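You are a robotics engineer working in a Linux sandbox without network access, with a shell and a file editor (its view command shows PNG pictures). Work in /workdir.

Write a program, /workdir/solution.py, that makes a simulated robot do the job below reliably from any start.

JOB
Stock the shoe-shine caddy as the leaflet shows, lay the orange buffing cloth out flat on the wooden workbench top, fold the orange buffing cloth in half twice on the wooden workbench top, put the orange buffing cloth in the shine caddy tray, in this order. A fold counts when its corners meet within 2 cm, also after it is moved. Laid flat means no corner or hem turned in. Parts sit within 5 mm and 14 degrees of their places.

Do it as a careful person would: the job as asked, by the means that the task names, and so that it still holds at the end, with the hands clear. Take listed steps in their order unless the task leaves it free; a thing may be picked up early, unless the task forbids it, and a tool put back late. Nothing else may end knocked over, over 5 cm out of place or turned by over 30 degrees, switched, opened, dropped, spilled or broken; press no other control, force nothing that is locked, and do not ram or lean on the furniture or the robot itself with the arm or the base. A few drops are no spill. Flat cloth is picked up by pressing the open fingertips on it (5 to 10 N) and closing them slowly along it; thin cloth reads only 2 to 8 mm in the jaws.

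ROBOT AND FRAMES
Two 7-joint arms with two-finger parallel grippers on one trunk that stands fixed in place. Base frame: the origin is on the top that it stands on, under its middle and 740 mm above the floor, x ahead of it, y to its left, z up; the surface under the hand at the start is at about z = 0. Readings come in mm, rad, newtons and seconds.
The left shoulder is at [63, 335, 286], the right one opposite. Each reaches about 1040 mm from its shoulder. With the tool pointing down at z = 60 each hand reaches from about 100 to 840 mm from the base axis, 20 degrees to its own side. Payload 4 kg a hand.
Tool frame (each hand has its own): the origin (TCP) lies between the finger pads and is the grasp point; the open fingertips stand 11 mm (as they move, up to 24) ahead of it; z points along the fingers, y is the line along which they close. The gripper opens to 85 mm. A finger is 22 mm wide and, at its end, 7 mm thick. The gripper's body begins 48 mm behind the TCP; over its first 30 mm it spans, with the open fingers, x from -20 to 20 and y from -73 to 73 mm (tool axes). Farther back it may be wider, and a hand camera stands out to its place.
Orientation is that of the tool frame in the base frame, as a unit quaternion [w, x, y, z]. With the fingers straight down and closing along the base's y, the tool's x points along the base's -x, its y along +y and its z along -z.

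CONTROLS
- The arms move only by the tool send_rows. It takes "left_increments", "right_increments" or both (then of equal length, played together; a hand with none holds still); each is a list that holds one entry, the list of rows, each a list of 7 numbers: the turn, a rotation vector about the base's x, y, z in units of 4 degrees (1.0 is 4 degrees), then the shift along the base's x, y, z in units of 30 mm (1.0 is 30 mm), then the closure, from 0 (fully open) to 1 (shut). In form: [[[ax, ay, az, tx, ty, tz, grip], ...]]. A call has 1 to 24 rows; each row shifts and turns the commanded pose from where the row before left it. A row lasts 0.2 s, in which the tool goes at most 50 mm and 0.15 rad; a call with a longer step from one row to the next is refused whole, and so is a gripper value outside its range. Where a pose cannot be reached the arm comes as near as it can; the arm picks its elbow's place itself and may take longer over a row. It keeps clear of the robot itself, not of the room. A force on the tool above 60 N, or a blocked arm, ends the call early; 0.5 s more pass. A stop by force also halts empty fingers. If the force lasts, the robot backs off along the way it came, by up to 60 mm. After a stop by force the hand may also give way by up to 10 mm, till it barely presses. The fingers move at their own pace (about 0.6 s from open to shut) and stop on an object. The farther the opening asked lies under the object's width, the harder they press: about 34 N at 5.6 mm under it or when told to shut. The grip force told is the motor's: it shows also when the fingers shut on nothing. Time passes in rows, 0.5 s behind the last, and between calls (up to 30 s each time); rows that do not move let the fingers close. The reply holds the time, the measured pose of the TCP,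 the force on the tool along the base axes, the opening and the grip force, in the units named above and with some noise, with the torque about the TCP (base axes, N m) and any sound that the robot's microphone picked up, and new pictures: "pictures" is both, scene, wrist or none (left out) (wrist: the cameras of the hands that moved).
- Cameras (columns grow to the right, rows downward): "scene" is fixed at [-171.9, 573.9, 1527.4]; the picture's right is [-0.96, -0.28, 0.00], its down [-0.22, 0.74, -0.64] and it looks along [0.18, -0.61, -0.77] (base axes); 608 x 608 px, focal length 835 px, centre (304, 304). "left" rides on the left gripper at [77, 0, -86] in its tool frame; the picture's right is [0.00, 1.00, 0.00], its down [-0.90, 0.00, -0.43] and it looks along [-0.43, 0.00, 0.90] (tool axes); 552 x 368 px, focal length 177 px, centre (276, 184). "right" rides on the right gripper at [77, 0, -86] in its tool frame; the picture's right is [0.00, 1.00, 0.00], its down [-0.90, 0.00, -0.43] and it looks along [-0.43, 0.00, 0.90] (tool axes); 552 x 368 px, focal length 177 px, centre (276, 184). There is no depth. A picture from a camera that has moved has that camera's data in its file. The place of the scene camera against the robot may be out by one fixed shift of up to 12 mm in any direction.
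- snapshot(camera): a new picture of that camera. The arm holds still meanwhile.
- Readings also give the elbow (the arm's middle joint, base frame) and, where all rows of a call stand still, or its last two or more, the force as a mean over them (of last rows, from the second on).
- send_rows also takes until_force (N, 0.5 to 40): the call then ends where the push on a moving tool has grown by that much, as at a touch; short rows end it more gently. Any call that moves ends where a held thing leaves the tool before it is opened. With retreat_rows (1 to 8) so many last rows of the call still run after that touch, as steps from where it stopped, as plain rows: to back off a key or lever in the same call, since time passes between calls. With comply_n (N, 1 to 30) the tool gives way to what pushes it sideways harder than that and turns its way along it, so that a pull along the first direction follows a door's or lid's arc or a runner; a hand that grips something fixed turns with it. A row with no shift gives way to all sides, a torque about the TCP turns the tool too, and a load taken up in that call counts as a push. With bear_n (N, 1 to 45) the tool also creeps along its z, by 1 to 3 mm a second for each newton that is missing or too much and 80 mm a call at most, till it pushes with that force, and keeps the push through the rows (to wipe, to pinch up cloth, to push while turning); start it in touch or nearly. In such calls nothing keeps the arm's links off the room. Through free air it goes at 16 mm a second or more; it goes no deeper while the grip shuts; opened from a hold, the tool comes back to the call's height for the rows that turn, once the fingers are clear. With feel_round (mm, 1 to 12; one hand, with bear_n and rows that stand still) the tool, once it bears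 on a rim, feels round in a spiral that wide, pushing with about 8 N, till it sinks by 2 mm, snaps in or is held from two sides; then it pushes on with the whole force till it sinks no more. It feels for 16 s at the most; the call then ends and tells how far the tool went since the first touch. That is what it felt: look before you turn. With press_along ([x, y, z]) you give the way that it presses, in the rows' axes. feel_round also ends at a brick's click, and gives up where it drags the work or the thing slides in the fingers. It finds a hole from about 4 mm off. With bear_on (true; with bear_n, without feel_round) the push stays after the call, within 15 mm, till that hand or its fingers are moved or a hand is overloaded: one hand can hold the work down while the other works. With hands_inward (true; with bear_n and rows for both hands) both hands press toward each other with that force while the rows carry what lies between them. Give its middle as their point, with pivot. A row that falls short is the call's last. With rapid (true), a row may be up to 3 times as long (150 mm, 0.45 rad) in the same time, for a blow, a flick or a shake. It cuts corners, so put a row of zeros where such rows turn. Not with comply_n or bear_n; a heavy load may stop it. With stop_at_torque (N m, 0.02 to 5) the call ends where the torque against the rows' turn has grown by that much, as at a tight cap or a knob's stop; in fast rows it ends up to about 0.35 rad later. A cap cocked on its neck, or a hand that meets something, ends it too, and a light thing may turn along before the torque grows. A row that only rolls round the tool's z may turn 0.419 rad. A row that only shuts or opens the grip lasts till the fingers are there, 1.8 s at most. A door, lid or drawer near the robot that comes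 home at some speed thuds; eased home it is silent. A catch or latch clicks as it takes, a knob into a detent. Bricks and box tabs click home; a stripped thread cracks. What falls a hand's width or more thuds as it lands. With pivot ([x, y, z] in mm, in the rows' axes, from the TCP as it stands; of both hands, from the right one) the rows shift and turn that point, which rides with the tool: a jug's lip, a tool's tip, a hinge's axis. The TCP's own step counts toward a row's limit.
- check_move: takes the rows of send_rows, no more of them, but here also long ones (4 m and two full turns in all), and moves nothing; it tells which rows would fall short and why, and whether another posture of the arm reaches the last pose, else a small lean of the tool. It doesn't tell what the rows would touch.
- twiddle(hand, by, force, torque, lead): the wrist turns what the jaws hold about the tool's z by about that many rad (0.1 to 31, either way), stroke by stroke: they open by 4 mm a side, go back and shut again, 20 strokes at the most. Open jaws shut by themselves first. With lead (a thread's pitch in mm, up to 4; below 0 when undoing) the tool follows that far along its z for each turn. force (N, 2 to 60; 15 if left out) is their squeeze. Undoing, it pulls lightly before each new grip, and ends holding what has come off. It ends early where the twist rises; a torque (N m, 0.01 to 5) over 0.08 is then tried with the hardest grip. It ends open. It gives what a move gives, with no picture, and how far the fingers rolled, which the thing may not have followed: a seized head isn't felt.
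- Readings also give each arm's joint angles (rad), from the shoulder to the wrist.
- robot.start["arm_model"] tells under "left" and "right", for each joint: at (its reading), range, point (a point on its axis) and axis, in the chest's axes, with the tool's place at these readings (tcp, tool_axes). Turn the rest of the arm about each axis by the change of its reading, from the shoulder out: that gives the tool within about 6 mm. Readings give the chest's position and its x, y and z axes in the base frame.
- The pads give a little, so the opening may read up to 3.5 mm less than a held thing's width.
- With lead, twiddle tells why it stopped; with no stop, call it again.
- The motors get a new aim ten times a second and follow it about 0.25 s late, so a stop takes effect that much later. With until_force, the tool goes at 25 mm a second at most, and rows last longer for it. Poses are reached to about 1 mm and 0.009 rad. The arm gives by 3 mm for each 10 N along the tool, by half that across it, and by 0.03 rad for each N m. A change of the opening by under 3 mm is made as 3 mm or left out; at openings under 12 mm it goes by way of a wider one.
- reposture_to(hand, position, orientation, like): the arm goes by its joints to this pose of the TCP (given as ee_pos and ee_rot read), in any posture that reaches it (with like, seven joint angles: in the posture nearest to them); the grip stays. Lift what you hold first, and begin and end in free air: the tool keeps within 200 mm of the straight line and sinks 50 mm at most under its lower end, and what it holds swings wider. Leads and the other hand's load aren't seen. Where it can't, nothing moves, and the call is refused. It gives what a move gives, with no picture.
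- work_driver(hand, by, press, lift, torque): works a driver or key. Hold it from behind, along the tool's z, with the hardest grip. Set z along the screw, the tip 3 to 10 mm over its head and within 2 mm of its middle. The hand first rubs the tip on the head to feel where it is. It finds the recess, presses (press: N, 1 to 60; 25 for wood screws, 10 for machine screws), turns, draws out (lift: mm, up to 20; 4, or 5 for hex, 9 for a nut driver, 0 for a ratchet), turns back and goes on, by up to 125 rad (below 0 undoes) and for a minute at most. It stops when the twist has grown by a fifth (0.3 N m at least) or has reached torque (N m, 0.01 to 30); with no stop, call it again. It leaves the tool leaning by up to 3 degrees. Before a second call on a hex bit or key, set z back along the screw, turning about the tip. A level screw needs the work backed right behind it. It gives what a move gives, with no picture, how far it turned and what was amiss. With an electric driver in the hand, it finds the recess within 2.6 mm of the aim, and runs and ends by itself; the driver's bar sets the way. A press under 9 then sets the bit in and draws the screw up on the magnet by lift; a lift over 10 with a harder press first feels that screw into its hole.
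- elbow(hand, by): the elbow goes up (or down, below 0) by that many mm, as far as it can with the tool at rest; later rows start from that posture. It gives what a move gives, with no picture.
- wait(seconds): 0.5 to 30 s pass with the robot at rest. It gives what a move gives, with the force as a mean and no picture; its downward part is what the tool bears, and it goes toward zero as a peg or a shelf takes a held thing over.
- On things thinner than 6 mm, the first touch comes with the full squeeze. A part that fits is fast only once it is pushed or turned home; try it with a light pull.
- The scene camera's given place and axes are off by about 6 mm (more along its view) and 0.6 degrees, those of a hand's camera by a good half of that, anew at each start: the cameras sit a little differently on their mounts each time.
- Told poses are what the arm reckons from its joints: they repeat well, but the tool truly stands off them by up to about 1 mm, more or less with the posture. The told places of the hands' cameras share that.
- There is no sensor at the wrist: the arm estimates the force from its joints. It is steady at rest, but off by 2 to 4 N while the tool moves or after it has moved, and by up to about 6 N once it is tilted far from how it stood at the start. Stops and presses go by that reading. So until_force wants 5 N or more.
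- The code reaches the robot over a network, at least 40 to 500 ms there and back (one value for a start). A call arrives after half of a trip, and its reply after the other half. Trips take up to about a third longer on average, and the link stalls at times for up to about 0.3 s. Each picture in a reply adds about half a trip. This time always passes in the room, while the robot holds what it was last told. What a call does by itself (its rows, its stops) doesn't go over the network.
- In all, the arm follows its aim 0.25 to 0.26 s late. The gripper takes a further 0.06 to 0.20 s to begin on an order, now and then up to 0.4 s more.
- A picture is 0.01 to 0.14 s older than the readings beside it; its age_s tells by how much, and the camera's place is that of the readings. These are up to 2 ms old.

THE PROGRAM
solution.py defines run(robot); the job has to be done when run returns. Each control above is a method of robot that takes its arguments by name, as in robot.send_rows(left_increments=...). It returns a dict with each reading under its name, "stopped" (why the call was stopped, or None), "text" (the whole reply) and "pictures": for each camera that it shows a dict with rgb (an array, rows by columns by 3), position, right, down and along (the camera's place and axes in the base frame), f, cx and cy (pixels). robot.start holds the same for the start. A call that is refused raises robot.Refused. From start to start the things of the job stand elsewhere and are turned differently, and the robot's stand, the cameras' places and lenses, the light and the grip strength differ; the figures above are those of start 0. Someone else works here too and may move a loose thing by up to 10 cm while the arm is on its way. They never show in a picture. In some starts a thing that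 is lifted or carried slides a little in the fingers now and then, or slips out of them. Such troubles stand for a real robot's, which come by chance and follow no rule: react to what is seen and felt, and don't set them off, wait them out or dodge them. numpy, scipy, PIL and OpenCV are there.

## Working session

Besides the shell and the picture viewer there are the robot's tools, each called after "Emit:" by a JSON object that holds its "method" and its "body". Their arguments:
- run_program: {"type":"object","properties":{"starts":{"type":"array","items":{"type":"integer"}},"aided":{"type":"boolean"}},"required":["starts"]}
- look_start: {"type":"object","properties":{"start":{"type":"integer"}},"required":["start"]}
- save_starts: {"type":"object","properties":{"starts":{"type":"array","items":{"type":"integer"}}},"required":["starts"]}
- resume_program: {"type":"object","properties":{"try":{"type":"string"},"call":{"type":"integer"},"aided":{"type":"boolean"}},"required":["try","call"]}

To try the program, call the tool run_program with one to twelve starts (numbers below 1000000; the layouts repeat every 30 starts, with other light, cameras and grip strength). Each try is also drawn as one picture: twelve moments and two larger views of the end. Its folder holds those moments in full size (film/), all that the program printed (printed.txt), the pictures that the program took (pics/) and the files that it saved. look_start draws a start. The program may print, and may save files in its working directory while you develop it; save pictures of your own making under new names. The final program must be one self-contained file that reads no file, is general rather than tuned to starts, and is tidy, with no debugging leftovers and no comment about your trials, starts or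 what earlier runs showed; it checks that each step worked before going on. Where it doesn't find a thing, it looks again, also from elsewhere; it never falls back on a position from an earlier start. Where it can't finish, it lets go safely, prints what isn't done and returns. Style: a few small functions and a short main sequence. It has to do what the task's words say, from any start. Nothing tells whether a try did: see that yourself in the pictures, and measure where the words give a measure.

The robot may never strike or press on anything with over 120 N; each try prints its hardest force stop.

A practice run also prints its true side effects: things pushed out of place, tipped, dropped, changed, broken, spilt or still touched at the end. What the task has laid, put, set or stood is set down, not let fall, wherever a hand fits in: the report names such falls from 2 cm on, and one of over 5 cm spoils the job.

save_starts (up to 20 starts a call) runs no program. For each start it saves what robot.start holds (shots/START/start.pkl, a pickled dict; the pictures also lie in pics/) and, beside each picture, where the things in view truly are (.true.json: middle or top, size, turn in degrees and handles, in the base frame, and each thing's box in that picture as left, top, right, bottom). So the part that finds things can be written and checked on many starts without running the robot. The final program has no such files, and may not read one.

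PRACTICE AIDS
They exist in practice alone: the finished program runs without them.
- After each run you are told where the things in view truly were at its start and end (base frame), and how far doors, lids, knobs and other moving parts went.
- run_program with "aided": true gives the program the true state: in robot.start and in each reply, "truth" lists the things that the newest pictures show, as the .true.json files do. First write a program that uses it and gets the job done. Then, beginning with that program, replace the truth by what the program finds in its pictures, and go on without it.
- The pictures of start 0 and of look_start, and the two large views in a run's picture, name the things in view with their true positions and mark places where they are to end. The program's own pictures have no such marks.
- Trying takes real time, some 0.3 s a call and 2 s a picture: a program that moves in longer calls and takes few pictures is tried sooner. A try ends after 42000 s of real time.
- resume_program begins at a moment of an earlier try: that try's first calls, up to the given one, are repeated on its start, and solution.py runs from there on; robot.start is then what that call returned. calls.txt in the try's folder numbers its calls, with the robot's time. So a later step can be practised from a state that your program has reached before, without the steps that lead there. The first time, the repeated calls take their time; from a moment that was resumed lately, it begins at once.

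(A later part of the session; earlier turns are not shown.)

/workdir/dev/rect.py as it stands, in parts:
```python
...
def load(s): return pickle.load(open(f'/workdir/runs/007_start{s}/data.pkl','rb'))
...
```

```bash
cd /workdir; cat dev/p5_cloth.py
```

```text
# ---------------------------------------------------------------- seeing the cloth

CLOTH = 300.0
FOLD_BIAS, DRAG1, DRAG2 = 4.0, 40, 50


def cloth_outline(view, bench):
    """The largest orange patch on the bench, as evenly spaced points that run anticlockwise round it."""
    orange = cv2.GaussianBlur(view.at((view.tones[..., 0] - bench.wood[0]) * view.free, PLAN.points), (0, 0), 0.6) > 0.15
    mask = largest_patch(ndimage.binary_opening(orange & (bench.clear > -25), iterations=2))
    if mask.sum() * PLAN.cell ** 2 < 0.05 * CLOTH ** 2:
        return None
    contour = max(cv2.findContours(mask.astype(np.uint8), cv2.RETR_EXTERNAL, cv2.CHAIN_APPROX_NONE)[0], key=len)
    ring = PLAN.place(ndimage.gaussian_filter1d(contour[:, 0].astype(float), 1.0, axis=0, mode='wrap'))
    run = np.r_[0, np.cumsum(np.linalg.norm(np.roll(ring, -1, 0) - ring, axis=1))]
    even = np.arange(0, run[-1], 2.0)
    ring = np.stack([np.interp(even, run[:-1], ring[:, k], period=run[-1]) for k in range(3)], 1)
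    return ring if area_of(ring) > 0 else ring[::-1]


def area_of(ring):
    return np.cross(ring, np.roll(ring, -1, 0))[:, 2].sum() / 2


def tips_of(ring):
    """The outline's points that stick out: where each is, its inward bearing and how like a corner it is."""
    def opening(near, far):
        ahead, behind = np.roll(ring, -far, 0) - np.roll(ring, -near, 0), np.roll(ring, far, 0) - np.roll(ring, near, 0)
        return np.arctan2(np.cross(ahead, behind)[:, 2], (ahead * behind).sum(1)) % (2 * np.pi), ahead

    sharp = opening(0, 12)[0]
    (short, ahead), (long, _) = opening(4, 16), opening(4, 36)
    picks = np.flatnonzero((sharp == ndimage.minimum_filter1d(sharp, 21, mode='wrap')) & (sharp < 2.6))
    likeness = np.exp(-((short - np.pi / 2) / 0.45) ** 2) * (0.5 + 0.5 * np.exp(-((long - np.pi / 2) / 0.3) ** 2))
    return [(ring[k], bearing(ahead[k]) + short[k] / 2, likeness[k] + 0.3 * (np.pi - sharp[k])) for k in picks]


def side_of(ring, a, b, reach):
    """The straight line, as a point and a direction, that the outline follows from near a to near b."""
    way = unit(b - a)
    share, off = (ring - a) @ way / np.linalg.norm(b - a), (ring - a) @ np.cross(UP, way)
    near = ring[(abs(off) < reach) & (abs(share - 0.5) < 0.42)]
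    if len(near) < 15:
        return a, way
    return near.mean(0), np.linalg.svd(near - near.mean(0), full_matrices=False)[2][0]


class Sheet:
    """The cloth's outline, with the four-sided figure that fits it and how far the two differ."""

    def __init__(self, ring):
        corners = np.array([at_height(p, 3) for p in cv2.boxPoints(cv2.minAreaRect(ring[:, :2].astype(np.float32)))])
        corners = corners if area_of(corners) > 0 else corners[::-1]
        for reach in (30, 14, 8):
            sides = [side_of(ring, corners[k - 1], corners[k], reach) for k in range(4)]
            corners = np.array([p + d * np.cross(q - p, e)[2] / (np.cross(d, e)[2] + 1e-9)
                                for (p, d), (q, e) in zip(sides, sides[1:] + sides[:1])])
        edges = np.roll(corners, -1, 0) - corners
        self.ring, self.corners, self.middle = ring, corners, ring.mean(0)
        self.share, self.sides = area_of(ring) / CLOTH ** 2, np.linalg.norm(edges, axis=1)
        self.blunt = np.linalg.norm(ring - corners[:, None], axis=-1).min(1).max()
        self.ragged = abs(np.cross(unit(edges), ring[:, None] - corners)[..., 2]).min(1).max()

    def is_flat(self, slack=1.0):
        return (self.share > 1 - 0.06 * slack and self.sides.min() > CLOTH - 20 * slack
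                and max(self.blunt, self.ragged) < 9 * slack)

    def edge(self, way):
        """The two ends of the side that faces that way."""
        k = ((self.corners + np.roll(self.corners, -1, 0)) @ way).argmax()
        return self.corners[[k, (k + 1) % 4]]


def find_cloth(hands, bench, guess):
    """Looks down on the cloth from over its middle."""
    left, right = hands
    stand_by(left)
    others = [bench.middle + [0, y, 0] for y in (0, -200, 200)]
    for _ in range(6):
        point = at_height(guess, 440)
        swing(right, *right.eased(point, pointing(bearing(point - right.shoulder) + np.pi), bench.solids)[:2])
        ring = cloth_outline(right.look(), bench)
        if ring is not None and np.linalg.norm((ring.mean(0) - point)[:2]) < 60:
            return Sheet(ring)
        if ring is None and not others:
            break
        guess = others.pop(0) if ring is None else ring.mean(0)
    raise Unfinished('the cloth is not to be seen')


# ---------------------------------------------------------------- carrying the cloth

class Pinch:
    """A place to pinch: the point, the bearing of the ridge into the cloth and the opening to start from.

    Slant is the angle between the ridge and the cloth's trail when it is laid; leeway lists other turns that will do.
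    """

    def __init__(self, edge, inward, inset, gap, slant=np.pi / 2, leeway=()):
        self.point = at_height(edge, 1) + inset * heading(inward)
        self.inward, self.gap, self.slant, self.turns = inward, gap, slant, np.r_[0, leeway]


class Carry:
    """A way to move the cloth: each hand's poses, from over its pinch, through the pinch, along its track."""

    def __init__(self, merit, poses, gap):
        self.merit, self.poses, self.gap = merit, poses, gap
        self.lane, self.slack, self.worth = None, 0, 0

    def at(self, k, hands=None, up=0.0):
        return {hand: (pos[k] + UP * up, rot[k]) for hand, (pos, rot) in self.poses.items() if hands is None or hand in hands}

    def rest(self, first):
        return [self.at(k) for k in range(first, len(next(iter(self.poses.values()))[0]))]

    def widen(self, by, first):
        (a, _), (b, _) = self.poses.values()
        step = unit((a - b)[first:] * [1, 1, 0]) * by / 2
        a[first:] += step
        b[first:] -= step


def pinch_poses(hand, pinch, yaws, solids):
    """For each yaw, the best pose in which the fingertips stand on the cloth, and its merit."""
    pitches = np.array([0, 0.2, -0.2, 0.4, -0.4, 0.6, -0.6])
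    rot = pointing(yaws[:, None], pitches)
    pos = pinch.point - tip_ahead(pinch.gap) * rot[..., 2] + times(11 * abs(np.sin(pitches)) + 1, UP)
    room = np.min([hand.room(pos + UP * up, rot, pinch.gap, solids) for up in (0, 80)], axis=0)
    merit = np.where(room > 6, np.minimum(room, 25) - 50 * abs(pitches), -np.inf)
    best = np.arange(len(yaws)), merit.argmax(1)
    return pos[best], rot[best], merit[best]


def holds_for(hand, pinch, track, solids, other=None):
    """A hand's best ways to pinch and then to follow a track (points, turns of the cloth there).

    Other is the pinch and the track of the other hand, to which this one leaves room.
    """
    turns = np.tile(pinch.turns, 2)
    yaws = pinch.inward + turns + np.repeat([0, np.pi], len(pinch.turns))
    beside = [Solid(other[0].point + UP * 230, [60, 0, 170])] if other else []
    pos, rot, merit = pinch_poses(hand, pinch, yaws, solids + beside)
    kept = merit > -np.inf
    yaws, pos, rot, merit = yaws[kept], pos[kept], rot[kept], (merit - 25 * abs(turns))[kept]
    if not kept.any():
        return pos, rot, merit
    points, others = (np.r_[[at_height(job[0].point, HOVER)], job[1][0]] for job in ((pinch, track), other or (pinch, track)))
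    beside = [Solid(others[:, None, None] + UP * 230, [60, 0, 170])] if other else []
    way = hand.eased(points, pointing(yaws[:, None] + np.r_[0, track[1]]), solids + beside, tip_ahead(0), 20)
    pos, rot, room = np.insert(way[0], 1, pos, axis=1), np.insert(way[1], 1, rot, axis=1), way[2].min(1)
    unwinds = abs(np.diff(hand.posture(pos, rot)[1][..., 6])).max(1) > np.pi
    leaning = np.arccos(-rot[..., 2, 2].clip(-1, 1))
    merit = np.where((room > 5) & ~unwinds, merit + np.minimum(room, 25) - 20 * (leaning.mean(1) + leaning[:, -1]), -np.inf)
    best = [k for k in np.argsort(-merit)[:4] if merit[k] > -np.inf]
    return pos[best], rot[best], merit[best]


def carries_for(hands, pinches, tracks, solids):
    """The ways in which one hand for each pinch can take it along its track."""
    jobs, found, gap = list(zip(pinches, tracks)), [], pinches[0].gap
    if len(jobs) == 1:
        return [Carry(merit, {hand: (pos, rot)}, gap) for hand in hands
                for pos, rot, merit in zip(*holds_for(hand, *jobs[0], solids))]
    for first, second in (hands, hands[::-1]):
        if unit(first.shoulder - second.shoulder) @ unit(tracks[0][0][-1] - tracks[1][0][-1]) < -0.3:
            continue
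        a = holds_for(first, *jobs[0], solids, jobs[1])
        b = holds_for(second, *jobs[1], solids, jobs[0]) if len(a[2]) else a
        if len(b[2]):
            room = apart(first.balls(a[0][:, None], a[1][:, None], gap), second.balls(b[0], b[1], gap)).min(-1)
            merit = a[2][:, None] + b[2] + 0.6 * np.minimum(room, 70)
            i, j = np.unravel_index(np.where(room > 15, merit, -np.inf).argmax(), merit.shape)
            if room[i, j] > 15:
                found.append(Carry(merit[i, j], {first: (a[0][i], a[1][i]), second: (b[0][j], b[1][j])}, gap))
    return found


def touches_for(hands, pinches, solids):
    return carries_for(hands, pinches, [(pinch.point[None] + 60 * UP, [0]) for pinch in pinches], solids)


def ease_of(hands, choices, solids):
    """The merit of the best of these choices of pinches."""
    return max([carry.merit for pinches in choices for carry in touches_for(hands, pinches, solids)], default=-np.inf)


def lanes_on(bench, length, width):
    """Places to lay cloth, as (merit, frame): it is drawn in along the frame's x and its held edge ends at the origin."""
    sheet = np.array([(x, y, 0) for x in np.linspace(-length, 0, 9) for y in np.linspace(-width / 2, width / 2, 9)])
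    centres = PLAN.points[::5, ::5].reshape(-1, 3)
    away = np.linalg.norm(centres - bench.middle, axis=1)
    centres, away = (values[(away < 260) & (PLAN.at(bench.clear, centres) > 60)] for values in (centres, away))
    found = []
    for yaw in np.arange(24) * np.pi / 12:
        ends = centres + length / 2 * heading(yaw)
        room, run_up = (PLAN.at(bench.clear, ends[:, None] + sheet @ turn(UP * yaw).T - back * heading(yaw)).min(1)
                        for back in (0, 70))
        merit = 1.5 * np.minimum(room, 30) + 0.3 * np.clip(run_up, -70, 10) - 0.05 * away
        for _ in range(5):
            best = merit.argmax()
            if room[best] > 0:
                found.append((merit[best], Frame(*ends[best, :2], yaw)))
            merit[np.linalg.norm(ends - ends[best], axis=1) < 45] = -1e3
    return found


def trailing(hang, drag=0):
    """The way, in a lane's frame, that lays hanging cloth out flat. Its hem touches down at a glancing angle."""
    path = [[-hang - 95, 0, hang + 18], [-hang - 15, 0, hang - 15], [-0.5 * hang - 15, 0, 0.45 * hang], [-25, 0, 22]]
    return np.r_[np.subtract(path, [drag, 0, 0]), [[0, 0, 7]]]


def tracks_to(lane, pinches, laying, span):
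    """How the pinches, the left one first, lift the cloth and lay it in the lane; and how far it swings."""
    laying, left, right = lane.world(laying), pinches[0].point, pinches[-1].point
    middle, over, high = at_height((left + right) / 2, 0), at_height(laying[0], 0), UP * (laying[0, 2] + 10)
    centres = np.r_[[middle + 40 * UP, middle + high, (middle + over) / 2 + high], laying]
    shares, tracks = np.interp(np.arange(len(centres)), [1, 3], [0, 1]), []
    widths = np.interp(np.arange(len(centres)), [0, 2], [np.linalg.norm(left - right), span])
    swung = wrapped(lane.yaw + np.pi / 2 - bearing(left - right)) if len(pinches) == 2 else 0
    for side, pinch in zip((1, -1), pinches):
        turned = swung + wrapped(lane.yaw + np.pi + side * pinch.slant - pinch.inward - swung)
        across = heading(lane.yaw + np.pi / 2 + (shares - 1) * swung)
        tracks.append((centres + side * times(widths / 2, across), shares * turned))
    return tracks, swung


def carries_to(lanes, hands, pinches, laying, span, solids):
    found = []
    for (merit, lane), order in product(lanes, [pinches, pinches[::-1]][:len(pinches)]):
        tracks, swung = tracks_to(lane, order, laying, span)
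        twist = sum(max(0, abs(turns[-1] - swung) - 0.8) for _, turns in tracks) * (len(tracks) - 1)
        if abs(swung) < 1.9:
            for carry in carries_for(hands, order, tracks, solids):
                carry.merit, carry.lane = carry.merit + merit - 8 * abs(swung) - 15 * twist, lane
                found.append(carry)
    return found


def get_ready(hands, carries):
    """Takes the hands over the pinches of the best carry that the arms can follow, and returns it."""
    for carry in sorted(carries, key=lambda carry: -carry.merit)[:5]:
        for hand in hands:
            if hand not in carry.poses:
                stand_by(hand)
        if all([swing(hand, *carry.at(0)[hand]) for hand in hands if hand in carry.poses]) and can_move(*carry.rest(1)):
            return carry
        for hand in hands[::-1]:
            stand_by(hand)
    return None


def holds_cloth(hand):
    return hand.opening == 0 and 0.6 < hand.gap < 25


def pinch_up(carry):
    """Presses the open fingertips on the cloth, shuts them and lifts a little."""
    hands = list(carry.poses)
    for hand in hands:
        hand.opening = carry.gap
    if move(carry.at(1, up=80)) and move(carry.at(1, up=5), step=20):
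        grip(hands, carry.gap, rows=4, bear_n=8)
        grip(hands, 0, rows=int(carry.gap / 6), bear_n=8)
        move(carry.at(1, up=15), step=10)


def let_go(hands, solids, opening=36):
    grip(hands, opening, rows=3)
    shift(hands, UP * 40, step=14)
    move({hand: hand.eased(at_height(hand.pos, HOVER), hand.rot, solids, gap=opening)[:2] for hand in hands})


def tauten(carry, slack):
    """Draws the hands apart till the cloth between them is straight, and widens the rest of the carry to match."""
    a, b = carry.poses
    way, before = unit((a.pos - b.pos) * [1, 1, 0]), a.force - b.force
    move({a: (a.pos + way * slack / 2, a.rot), b: (b.pos - way * slack / 2, b.rot)}, step=2.5, until_force=7)
    pull = max(0.0, (before - a.force + b.force) @ way / 2)
    carry.widen((a.pos - b.pos - carry.at(5)[a][0] + carry.at(5)[b][0]) @ way - 0.6 * pull, 5)


def lay_down(carry, solids, slack=0):
    """From the pinch on: lifts the cloth, lets it come to rest, lays it and lets go. Returns whether it stayed in hand."""
    hands = list(carry.poses)
    done = all(holds_cloth(hand) for hand in hands) and move(*carry.rest(2)[:4], step=24)
    if done and slack:
        tauten(carry, slack)
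    done = (done and move(carry.at(5)) and grip(hands, 0, rows=5)
            and move(carry.at(6), step=12) and move(*carry.rest(7), step=18))
    if not done and any(holds_cloth(hand) and hand.pos[2] > 70 for hand in hands):
        move(carry.rest(2)[-2], carry.rest(2)[-1], step=24)
    let_go(hands, solids)
    return done


# ---------------------------------------------------------------- spreading, folding and putting away

def fold_line(corners, way):
    """The pinches at the two ends of the line along which a flat cloth is folded, to be laid along that way."""
    k = ((corners + np.roll(corners, -1, 0)) @ way).argmax()
    ahead_right, ahead_left, back_left, back_right = np.roll(corners, -k, 0)
    back = FOLD_BIAS * unit(back_left + back_right - ahead_left - ahead_right)
    left, right = (ahead_left + back_left) / 2 + back, (ahead_right + back_right) / 2 + back
    return [Pinch(left, bearing(right - left), 14, 36), Pinch(right, bearing(left - right), 14, 36)]


def spreading_lanes(hands, bench):
    """The lanes in which the whole cloth has room, and in which both hands can then reach a fold line."""
    found = []
    for merit, lane in lanes_on(bench, CLOTH + 6, CLOTH + 6):
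        corners = lane.world(CLOTH / 2 * np.array([[0, -1, 0], [0, 1, 0], [-2, 1, 0], [-2, -1, 0]]))
        ease = ease_of(hands, [fold_line(corners, way) for way in lane.axes.T[:2]], bench.solids)
        found.append((merit + 0.4 * ease, Frame(*lane.world([-17, 0, 0])[:2], lane.yaw)))
    return [lane for lane in sorted(found, key=lambda lane: -lane[0])[:24] if lane[0] > -np.inf]


def spreads_for(hands, bench, lanes, tips, last):
    """The ways to hang the cloth up by two tips, best by two next corners, that were not the last ones held."""
    def worth(pair):
        span = np.linalg.norm(pair[0][0] - pair[1][0])
        again = sum(np.linalg.norm((tip[0] - point)[:2]) < 60 for tip in pair for point in last)
        return pair[0][2] + pair[1][2] + min(span, 270) / 150 - max(span - 320, 0) / 50 - 0.4 * again ** 2

    found = []
    for pair in sorted(combinations(tips, 2), key=worth, reverse=True)[:5]:
        pinches = [Pinch(point, inward, 24, 44, np.pi / 4, (-0.5, 0.5)) for point, inward, _ in pair]
        span = np.linalg.norm(pinches[0].point - pinches[1].point)
        if span > 120 and not (found and 100 * worth(pair) + 230 < max(carry.merit for carry in found)):
            for carry in carries_to(lanes, hands, pinches, trailing(280), 250, bench.solids):
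                carry.merit, carry.slack, carry.worth = carry.merit + 100 * worth(pair), 295 - min(span, 238), worth(pair)
                carry.widen(min(span, 238) - 250, 3)
                found.append(carry)
    return found


def drags_for(hands, bench, tips):
    """The ways to lift a heap by one tip and trail it out."""
    path = np.array([[-390, 0, 390], [-350, 0, 350], [-210, 0, 200], [-30, 0, 25], [0, 0, 7]])
    lanes, found = sorted(lanes_on(bench, 400, 200), key=lambda lane: -lane[0])[:16], []
    for point, inward, likeness in sorted(tips, key=lambda tip: -tip[2])[:3]:
        for carry in carries_to(lanes, hands, [Pinch(point, inward, 26, 44, 0, (-0.8, 0.8))], path, 0, bench.solids):
            carry.merit += 100 * likeness + 40 * abs(np.sin(carry.lane.yaw))
            found.append(carry)
    return found


def tug(hands, bench, a, b):
    """Sets the shut fingertips on two corners and strokes outward, which draws the pleats between them out."""
    for inset in (38, 60, 85):
        spots = [Pinch(p, bearing(q - p), inset, 0, leeway=np.array([1, -1, 2]) * np.pi / 4) for p, q in ((a, b), (b, a))]
        carry = get_ready(hands, touches_for(hands, spots, bench.solids))
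        if carry:
            pair = list(carry.poses)
            for hand in pair:
                hand.opening = 0
            if move(carry.at(1, up=60)) and move(carry.at(1, up=4), step=20):
                grip(pair, 0, rows=4, bear_n=6)
                move({hand: (hand.pos - 16 * heading(spot.inward), hand.rot) for hand, spot in zip(pair, spots)},
                     step=2.5, bear_n=6)
            shift(pair, UP * 30, step=8)
            move(carry.at(0))
            return


def flatten(hands, bench, sheet):
    """Spreads and smooths the cloth till its outline is that of the whole square."""
    lanes, last, smoothed = spreading_lanes(hands, bench), [], False
    for _ in range(14):
        note('flat', sheet)
        if smoothed and sheet.is_flat():
            return sheet
        smoothed, place = not smoothed and sheet.is_flat(2.5), sheet.middle
        if smoothed:
            for ends in sorted([sheet.corners[::2], sheet.corners[1::2]], key=lambda ends: np.linalg.norm(ends[0] - ends[1])):
                tug(hands, bench, *ends)
        else:
            tips = tips_of(sheet.ring)
            spreads = spreads_for(hands, bench, lanes, tips, last) if sheet.share > 0.29 else []
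            carry = get_ready(hands, [carry for carry in spreads if carry.worth > 1.8])
            carry = carry or get_ready(hands, drags_for(hands, bench, tips))
            if not carry:
                raise Unfinished('no edge of the cloth is within reach')
            pinch_up(carry)
            note('carry', carry)
            lay_down(carry, bench.solids, carry.slack)
            last = [pos for pos, _ in carry.at(-1).values()] if len(carry.poses) == 2 else []
            place = carry.lane.world([-CLOTH / 2, 0, 0])
        sheet = find_cloth(hands, bench, place)
    raise Unfinished('the cloth does not lie flat')


def fold_once(hands, bench, sheet):
    """Lifts the cloth by its middle line and lays it doubled. Returns the lane in which it lies."""
    found, right = [], hands[1:]
    for merit, lane in lanes_on(bench, CLOTH / 2, CLOTH + 6):
        ease = ease_of(right, [[Pinch(lane.world([-68, 0, 0]), lane.yaw, 0, 50)]], bench.solids)
        pinches = fold_line(sheet.corners, lane.axes[:, 0])
        span = np.linalg.norm(pinches[0].point - pinches[1].point)
        if ease > -np.inf and abs(wrapped(lane.yaw + np.pi / 2 - bearing(pinches[0].point - pinches[1].point))) < 1:
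            found += carries_to([(merit + ease, lane)], hands, pinches, trailing(134, DRAG1), span, bench.solids)
    carry = get_ready(hands, found)
    if carry:
        pinch_up(carry)
        note('carry', carry)
        lay_down(carry, bench.solids)
    return carry and carry.lane


def reach_of_ends(hand, bench, along):
    """How far the strip's two ends lie from the fingertips, ahead and back along it."""
    ring = cloth_outline(hand.look(), bench)
    if ring is None:
        return 0, 0
    ring = ring - hand.pos - tip_ahead(hand.gap) * hand.rot[:, 2]
    ends = (ring @ along)[abs(ring @ np.cross(UP, along)) < 30]
    return (np.percentile(ends, 85), -np.percentile(ends, 15)) if len(ends) else (0, 0)


def fold_again(hands, bench, sheet, to_crease):
    """Raises a ridge through both layers across the strip's middle, lifts it and lays it. Returns the lane."""
    hand, crease, hems = hands[1], sheet.edge(to_crease), sheet.edge(-to_crease)
    along, middle = unit(crease[1] - crease[0] + hems[0] - hems[1]), 0.45 * crease.mean(0) + 0.55 * hems.mean(0)
    lanes = [(merit + ease_of([hand], [[Pinch(lane.origin, lane.yaw + np.pi / 2, 0, 56)]], bench.solids), lane)
             for merit, lane in lanes_on(bench, CLOTH / 2 + DRAG2, CLOTH / 2 + 20)]
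    carry = get_ready(hands, [carry for side in (1, -1) for carry in carries_to(
        [lane for lane in lanes if lane[0] > -np.inf], [hand], [Pinch(middle, bearing(along) + side * np.pi / 2, 0, 50)],
        trailing(120, DRAG2), 0, bench.solids)])
    if not carry:
        return None
    for tries in range(3):
        pinch_up(carry)
        ahead, back = reach_of_ends(hand, bench, along)
        note('ridge', carry, ahead, back)
        if tries == 2 or (hand.gap > 3.7 and abs(ahead - back) < 7):
            break
        move(carry.at(1, up=7), step=10)
        grip([hand], 40, rows=3)
        carry.gap = 40
        carry.poses[hand][0][1:3] += along * np.clip((ahead - back) / 2, -15, 15)
    hang = np.clip((ahead + back) / 2, 85, 130)
    carry.poses[hand][0][5:] += (trailing(hang, DRAG2) - trailing(120, DRAG2)) @ carry.lane.axes.T
    lay_down(carry, bench.solids)
    return carry.lane


def put_in_tray(hands, bench, sheet, to_crease):
    """Takes the folded cloth by its last crease and draws it over the tray's rim onto the tray's floor."""
    hand, crease = hands[1], sheet.edge(to_crease)
    along = bearing(crease[1] - crease[0])
    point = crease.mean(0) + 20 * heading(along + np.pi / 2)
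    path = np.array([[-255, 0, 188], [-175, 0, 142], [-95, 0, 100], [-45, 0, 52], [0, 0, 27]])
    tray, found = bench.caddy.world([0, 36, 0]), []
    for yaw in bench.caddy.yaw + np.array([0, np.pi, -np.pi / 2]):
        lane = Frame(*(tray + 66 * heading(yaw))[:2], yaw)
        room = clearance(lane.world([[x, y, 110] for x in (-270, -220) for y in (-70, 0, 70)]), 0, bench.solids)
        for side in (0, np.pi):
            found += carries_to([(min(room, 40), lane)], [hand], [Pinch(point, along + side, 0, 56)], path, 0, bench.solids)
    carry = get_ready(hands, found)
    if not carry:
        raise Unfinished('the hand cannot take the cloth to the tray')
    pinch_up(carry)
    note('carry', carry)
    return lay_down(carry, bench.solids)
```

```bash
cd /workdir; cat dev/res.sh; ls runs | grep 037; for d in runs/037_*; do echo == $d; grep -E " f1 | f2 | f3 |ridge|true ends" $d/log.txt | cut -c1-260; done; python3 - <<'E'
import json,glob
t=json.load(open(glob.glob('shots/0/pics/*scene*.true.json')[0]))
for x in (t if isinstance(t,list) else t.get('things',t)):
    if 'cloth' in str(x.get('name')): print(x)
E
```

```text
#!/bin/bash
# res.sh NNN [scale] [grep] : logs and top views (one row a start) of a run
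cd /workdir; date; for d in $(ls -d runs/$1_* | sort -t t -k3 -n); do echo "== $d"; grep -E "${3:-.}" $d/log.txt | cut -c1-190; done
python3 - $1 ${2:-0.6} <<'PY'
import sys,glob,cv2,numpy as np
rows=[]
for d in sorted(glob.glob(f'runs/{sys.argv[1]}_*'),key=lambda d:int(d.split('start')[1])):
    ims=[cv2.imread(f) for f in sorted(glob.glob(d+'/top_*.png'))][-11:]
    if not ims: continue
    h=max(i.shape[0] for i in ims);r=np.hstack([np.pad(i,((0,h-i.shape[0]),(0,2),(0,0))) for i in ims]);cv2.putText(r,d.split('start')[1],(4,26),0,1,(0,255,0),2);rows.append(r)
W=max(r.shape[1] for r in rows);M=np.vstack([np.pad(r,((0,2),(0,W-r.shape[1]),(0,0))) for r in rows]);k=float(sys.argv[2])
cv2.imwrite('view/a.jpg',cv2.resize(M,None,fx=k,fy=k,interpolation=cv2.INTER_AREA),[1,88])
PY
037_start1
037_start14
037_start16
037_start18
037_start20
037_start23
037_start26
037_start3
== runs/037_start1
15 f1 t827 share 0.51 sides [315, 148, 309, 146] blunt 13 rag 10 | open 0.51 top 22 [[-141, -154, 1], [-120, -151, 3], [-124, 159, 3], [-112, 148, 9]] spread [21, 17]
  ridge t844 r lane [230, 60] 90 m 148 w 0 gaps [5.9] [146, 140]
    true ends [-138, -126, 143, 139] [-64, -51, -63, -42]
16 f2 t876 share 0.27 sides [165, 152, 159, 149] blunt 17 rag 11 | open 0.26 top 25 [[-138, -64, 1], [-127, -48, 1], [-140, -58, 5], [-126, -37, 10]] spread 31
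17 f3 t919 share 0.44 sides [198, 198, 198, 198] blunt 17 rag 0 | open 0.26 top 45 [[45, 98, 19], [58, 99, 19], [62, 82, 24], [49, 94, 28]] spread 24
== runs/037_start14
14 f1 t900 share 0.50 sides [294, 156, 296, 155] blunt 14 rag 10 | open 0.5 top 23 [[-135, -147, 5], [-144, -143, 5], [-139, 143, 1], [-143, 147, 11]] spread [10, 11]
  ridge t921 r lane [230, 60] 90 m 148 w 0 gaps [5.3] [136, 129]
    true ends [130, -131, -135, 126] [-58, -63, -67, -67]
15 f2 t951 share 0.26 sides [153, 157, 149, 158] blunt 11 rag 8 | open 0.26 top 32 [[-116, -69, 7], [-132, -56, 10], [-135, -63, 11], [-121, -73, 32]] spread 30
16 f3 t1003 share 0.44 sides [198, 198, 198, 198] blunt 17 rag 0 | open 0.31 top 62 [[-37, 192, 1], [-41, 176, 2], [36, 58, 19], [61, 97, 19]] spread 154
== runs/037_start16
11 f1 t671 share 0.50 sides [301, 162, 287, 148] blunt 15 rag 12 | open 0.5 top 26 [[-125, -119, 1], [-142, -138, 12], [-132, 158, 6], [-119, 148, 9]] spread [28, 16]
  ridge t691 r lane [204, 57] 105 m 148 w 0 gaps [2.0] [143, 135]
    true ends [-126, 137, 149, -120] [75, 55, 67, 51]
  ridge t702 r lane [204, 57] 105 m 148 w 0 gaps [2.0] [135, 128]
    true ends [-114, 115, 139, -115] [76, 65, 71, 48]
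  ridge t712 r lane [204, 57] 105 m 148 w 0 gaps [3.2] [124, 123]
    true ends [-92, 98, 125, -105] [89, 68, 75, 55]
12 f2 t735 share 0.28 sides [152, 176, 180, 157] blunt 41 rag 31 | open 0.28 top 38 [[-72, -104, 3], [-99, -66, 8], [-110, -58, 10], [-127, -80, 12]] spread 60
13 f3 t785 share 0.44 sides [198, 198, 198, 198] blunt 17 rag 0 | open 0.24 top 53 [[44, 91, 22], [37, 70, 26], [63, 88, 31], [78, 85, 39]] spread 46
== runs/037_start18
== runs/037_start20
10 f1 t660 share 0.52 sides [153, 303, 161, 302] blunt 17 rag 12 | open 0.51 top 19 [[-143, -119, 1], [-151, -138, 1], [-132, 162, 1], [-143, 149, 19]] spread [21, 25]
  ridge t678 r lane [204, 57] 105 m 148 w 0 gaps [7.6] [130, 134]
    true ends [-115, 131, 112, -129] [60, 68, 77, 57]
11 f2 t702 share 0.28 sides [200, 258, 156, 106] blunt 33 rag 33 | open 0.28 top 40 [[-39, -88, 1], [-138, 54, 3], [-151, 109, 4], [-106, 31, 6]] spread 226
12 f3 t753 share 0.44 sides [198, 198, 198, 198] blunt 17 rag 0 | open 0.32 top 77 [[66, 12, 19], [100, 39, 19], [-65, 168, 21], [94, 128, 77]] spread 209
== runs/037_start23
7 f1 t351 share 0.50 sides [318, 143, 309, 147] blunt 19 rag 14 | open 0.5 top 23 [[-134, -155, 1], [-110, -143, 7], [-117, 159, 1], [-120, 159, 2]] spread [28, 3]
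  ridge t370 r lane [204, 57] 105 m 148 w 0 gaps [2.8] [140, 134]
    true ends [-135, -122, 132, 135] [68, 45, 78, 72]
  ridge t380 r lane [204, 57] 105 m 148 w 0 gaps [3.1] [124, 124]
    true ends [-122, -111, 116, 119] [68, 46, 80, 76]
  ridge t390 r lane [204, 57] 105 m 148 w 0 gaps [3.1] [109, 108]
    true ends [-108, -97, 102, 105] [68, 46, 78, 72]
8 f2 t413 share 0.26 sides [158, 155, 160, 142] blunt 16 rag 13 | open 0.26 top 27 [[-103, -57, 1], [-110, -60, 1], [-79, -44, 4], [-107, -65, 4]] spread 36
9 f3 t459 share 0.44 sides [198, 198, 198, 198] blunt 17 rag 0 | open 0.24 top 50 [[36, 114, 19], [54, 88, 22], [48, 108, 23], [52, 76, 26]] spread 42
== runs/037_start26
== runs/037_start3
{'name': 'orange buffing cloth', 'centre': [165.0, -146.0, 23.0], 'corners': [[213.0, -50.0, 6.0], [194.0, -26.0, 1.0], [72.0, -190.0, 13.0], [218.0, -210.0, 31.0]], 'top_z': 74.0, 'own_corners': [[127.0, -121.0, 1.0], [72.0, -190.0, 13.0], [191.0, -102.0, 31.0], [194.0, -26.0, 1.0]], 'lies_open': 0.22, 'box': [199, 438, 290, 533]}
```

```bash
cd /workdir; dev/res.sh 037 0.62 "zzz" >/dev/null; python3 -c "
import cv2; print(cv2.imread('view/a.jpg').shape)"; grep -E " flat |carry" runs/037_start18/log.txt | cut -c1-170 | head -30
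```

```text
(1300, 1787, 3)
1 flat t22 share 0.20 sides [168, 185, 141, 71] blunt 17 rag 19 | open 0.2 top 73 [91, 128, 86, 117]
  carry t50 l lane [230, -240] 270 m 264 w 0 gaps [3.3] []
2 flat t82 share 0.29 sides [197, 174, 206, 94] blunt 9 rag 19 | open 0.28 top 54 [123, 46, 101, 166]
  carry t102 r lane [230, 160] 90 m 271 w 0 gaps [2.6] []
3 flat t128 share 0.40 sides [140, 655, 428, 172] blunt 248 rag 47 | open 0.4 top 40 [175, 245, 190, 243]
  carry t159 lr lane [326, 16] 45 m 461 w 2.9 gaps [2.3, 1.7] []
4 flat t200 share 0.52 sides [235, 1843, 2336, 472] blunt 1839 rag 99 | open 0.51 top 38 [284, 172, 28, 268]
  carry t223 lr lane [326, 16] 45 m 532 w 3.6 gaps [2.3, 2.3] []
5 flat t264 share 0.89 sides [301, 282, 269, 278] blunt 10 rag 16 | open 0.86 top 25 [280, 248, 298, 281]
6 flat t326 share 0.89 sides [289, 274, 288, 279] blunt 2 rag 6 | open 0.86 top 16 [291, 246, 292, 270]
  carry t352 rl lane [122, -258] 240 m 608 w 4.5 gaps [2.3, 2.3] []
7 flat t388 share 0.96 sides [288, 314, 299, 279] blunt 9 rag 7 | open 0.92 top 20 [295, 306, 284, 243]
8 flat t451 share 0.97 sides [291, 323, 290, 279] blunt 10 rag 8 | open 0.93 top 17 [292, 309, 285, 248]
  carry t484 lr lane [326, 16] 45 m 640 w 4.5 gaps [2.3, 0.0] []
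9 flat t504 share 0.95 sides [298, 319, 278, 278] blunt 10 rag 7 | open 0.92 top 18 [285, 305, 285, 251]
10 flat t571 share 0.98 sides [291, 312, 292, 296] blunt 10 rag 9 | open 0.95 top 16 [291, 306, 282, 278]
  carry t601 rl lane [122, -258] 240 m 618 w 4.4 gaps [2.3, 2.0] []
11 flat t638 share 0.90 sides [277, 294, 299, 271] blunt 14 rag 10 | open 0.87 top 23 [294, 305, 271, 230]
12 flat t693 share 0.96 sides [289, 320, 291, 280] blunt 10 rag 9 | open 0.93 top 19 [289, 311, 291, 254]
  carry t723 lr lane [326, 16] 45 m 658 w 4.6 gaps [2.3, 0.0] []
13 flat t740 share 0.92 sides [294, 321, 274, 270] blunt 11 rag 8 | open 0.9 top 22 [280, 312, 292, 258]
14 flat t808 share 0.43 sides [223, 233, 168, 278] blunt 39 rag 45 | open 0.43 top 59 [201, 227, 223, 205]
  carry t830 lr lane [326, 16] 45 m 589 w 4.4 gaps [2.6, 0.0] []
```

View /workdir/view/a.jpg

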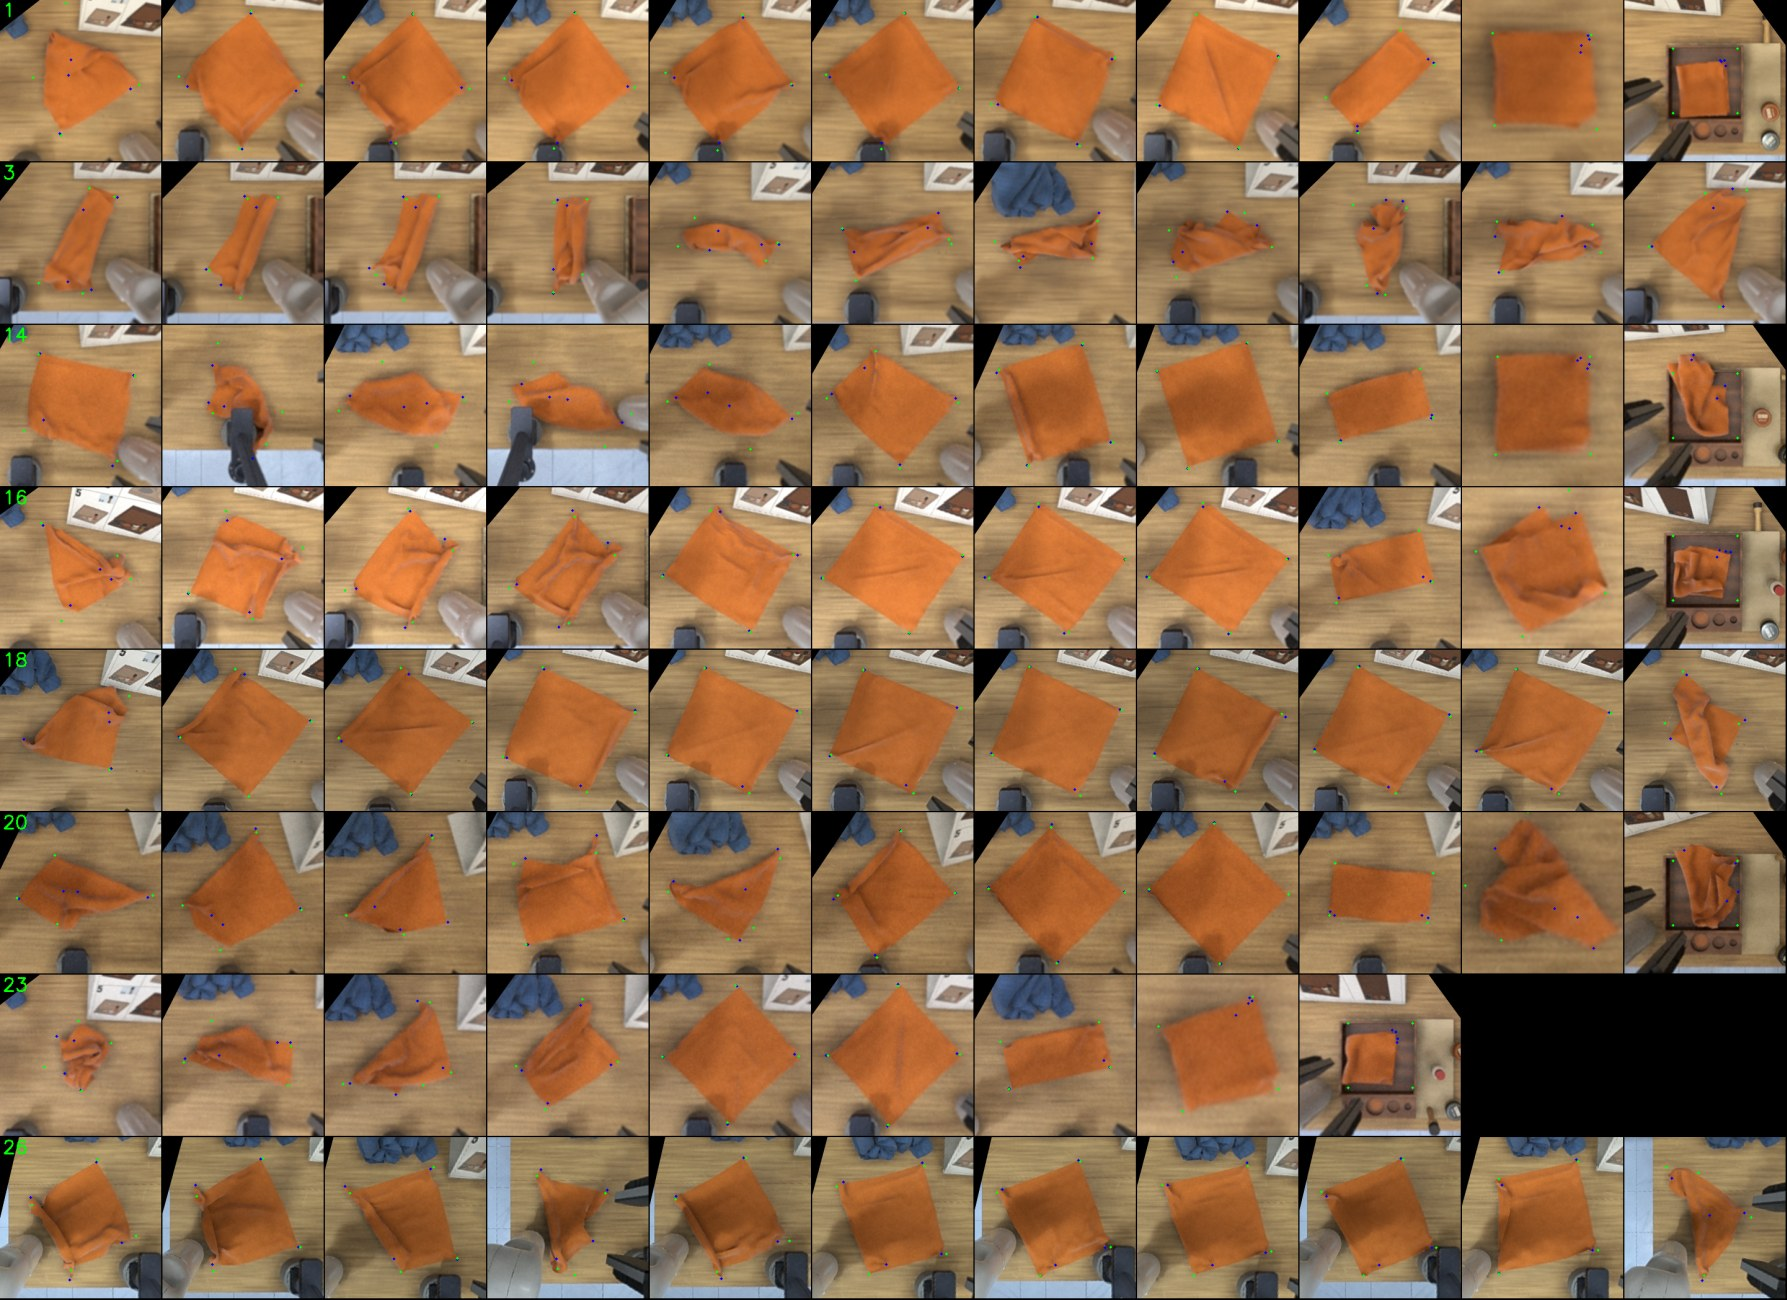

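```bash
cd /workdir; ls runs/037_start14/ runs/037_start14/pics | head -80 | tr '\n' ' '; ls runs/037_start14/film; grep -n "snap" runs/037_start14/moves.txt | tail -8 | cut -c1-100
```

```text
runs/037_start14/: calls.txt film film.png log.txt moves.txt pics printed.txt solution.py top_01flat.png top_02flat.png top_03flat.png top_04flat.png top_05flat.png top_06flat.png top_07flat.png top_08flat.png top_09flat.png top_10flat.png top_11flat.png top_12flat.png top_13flat.png top_14f1.png top_15f2.png top_16f3.png  runs/037_start14/pics: 000_left.json 000_left.png 000_right.json 000_right.png 000_scene.json 000_scene.png 004_left.json 004_left.png 007_right.json 007_right.png 009_right.json 009_right.png 011_right.json 011_right.png 041_right.json 041_right.png 070_right.json 070_right.png 073_right.json 073_right.png 098_right.json 098_right.png 121_right.json 121_right.png 143_right.json 143_right.png 168_right.json 168_right.png 170_right.json 170_right.png 191_right.json 191_right.png 215_right.json 215_right.png 217_right.json 217_right.png 239_right.json 239_right.png 268_right.json 268_right.png 291_right.json 291_right.png 314_right.json 314_right.png 334_right.json 334_right.png 342_right.json 342_right.png 354_right.json 354_right.png 373_right.json 373_right.png 00_0s.png
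01_35s.png
02_74s.png
03_102s.png
04_163s.png
05_215s.png
06_309s.png
07_405s.png
08_567s.png
09_709s.png
10_935s.png
11_1004s.png
226:197 601.6 look<find_cloth snap {'camera': 'right'} 
256:223 701.3 look<find_cloth snap {'camera': 'right'} 
279:244 772.4 look<find_cloth snap {'camera': 'right'} 
301:265 840.9 look<find_cloth snap {'camera': 'right'} 
322:284 899.5 look<find_cloth snap {'camera': 'right'} 
331:292 921.1 look<reach_of_ends snap {'camera': 'right'} 
344:303 951.3 look<find_cloth snap {'camera': 'right'} 
364:321 1003.0 look<tray_look snap {'camera': 'right'} 
```

```bash
cd /workdir; python3 - <<'E'
import cv2,numpy as np,glob
fs=['runs/037_start14/pics/334_right.png','runs/037_start14/pics/342_right.png','runs/037_start14/pics/354_right.png']
f1=sorted(glob.glob('runs/037_start1/pics/*right.png'))[-4:-1]
rows=[]
for F in (fs,f1):
    r=[]
    for i,f in enumerate(F):
        im=cv2.imread(f)
        if i==1: r.append(cv2.resize(im[30:330,76:476],(600,450),interpolation=cv2.INTER_CUBIC))
        else:
            m=(im[...,2].astype(float)>1.55*im[...,1])&(im[...,2]>120); ys,xs=np.nonzero(cv2.erode(m.astype('u1'),np.ones((5,5)))); cx,cy=int(np.median(xs)),int(np.median(ys))
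            r.append(cv2.resize(im[cy-60:cy+60,cx-80:cx+80],(600,450),interpolation=cv2.INTER_CUBIC))
    rows.append(np.hstack(r))
cv2.imwrite('view/a.jpg',np.vstack(rows))
E
```

```text
(no output)
```

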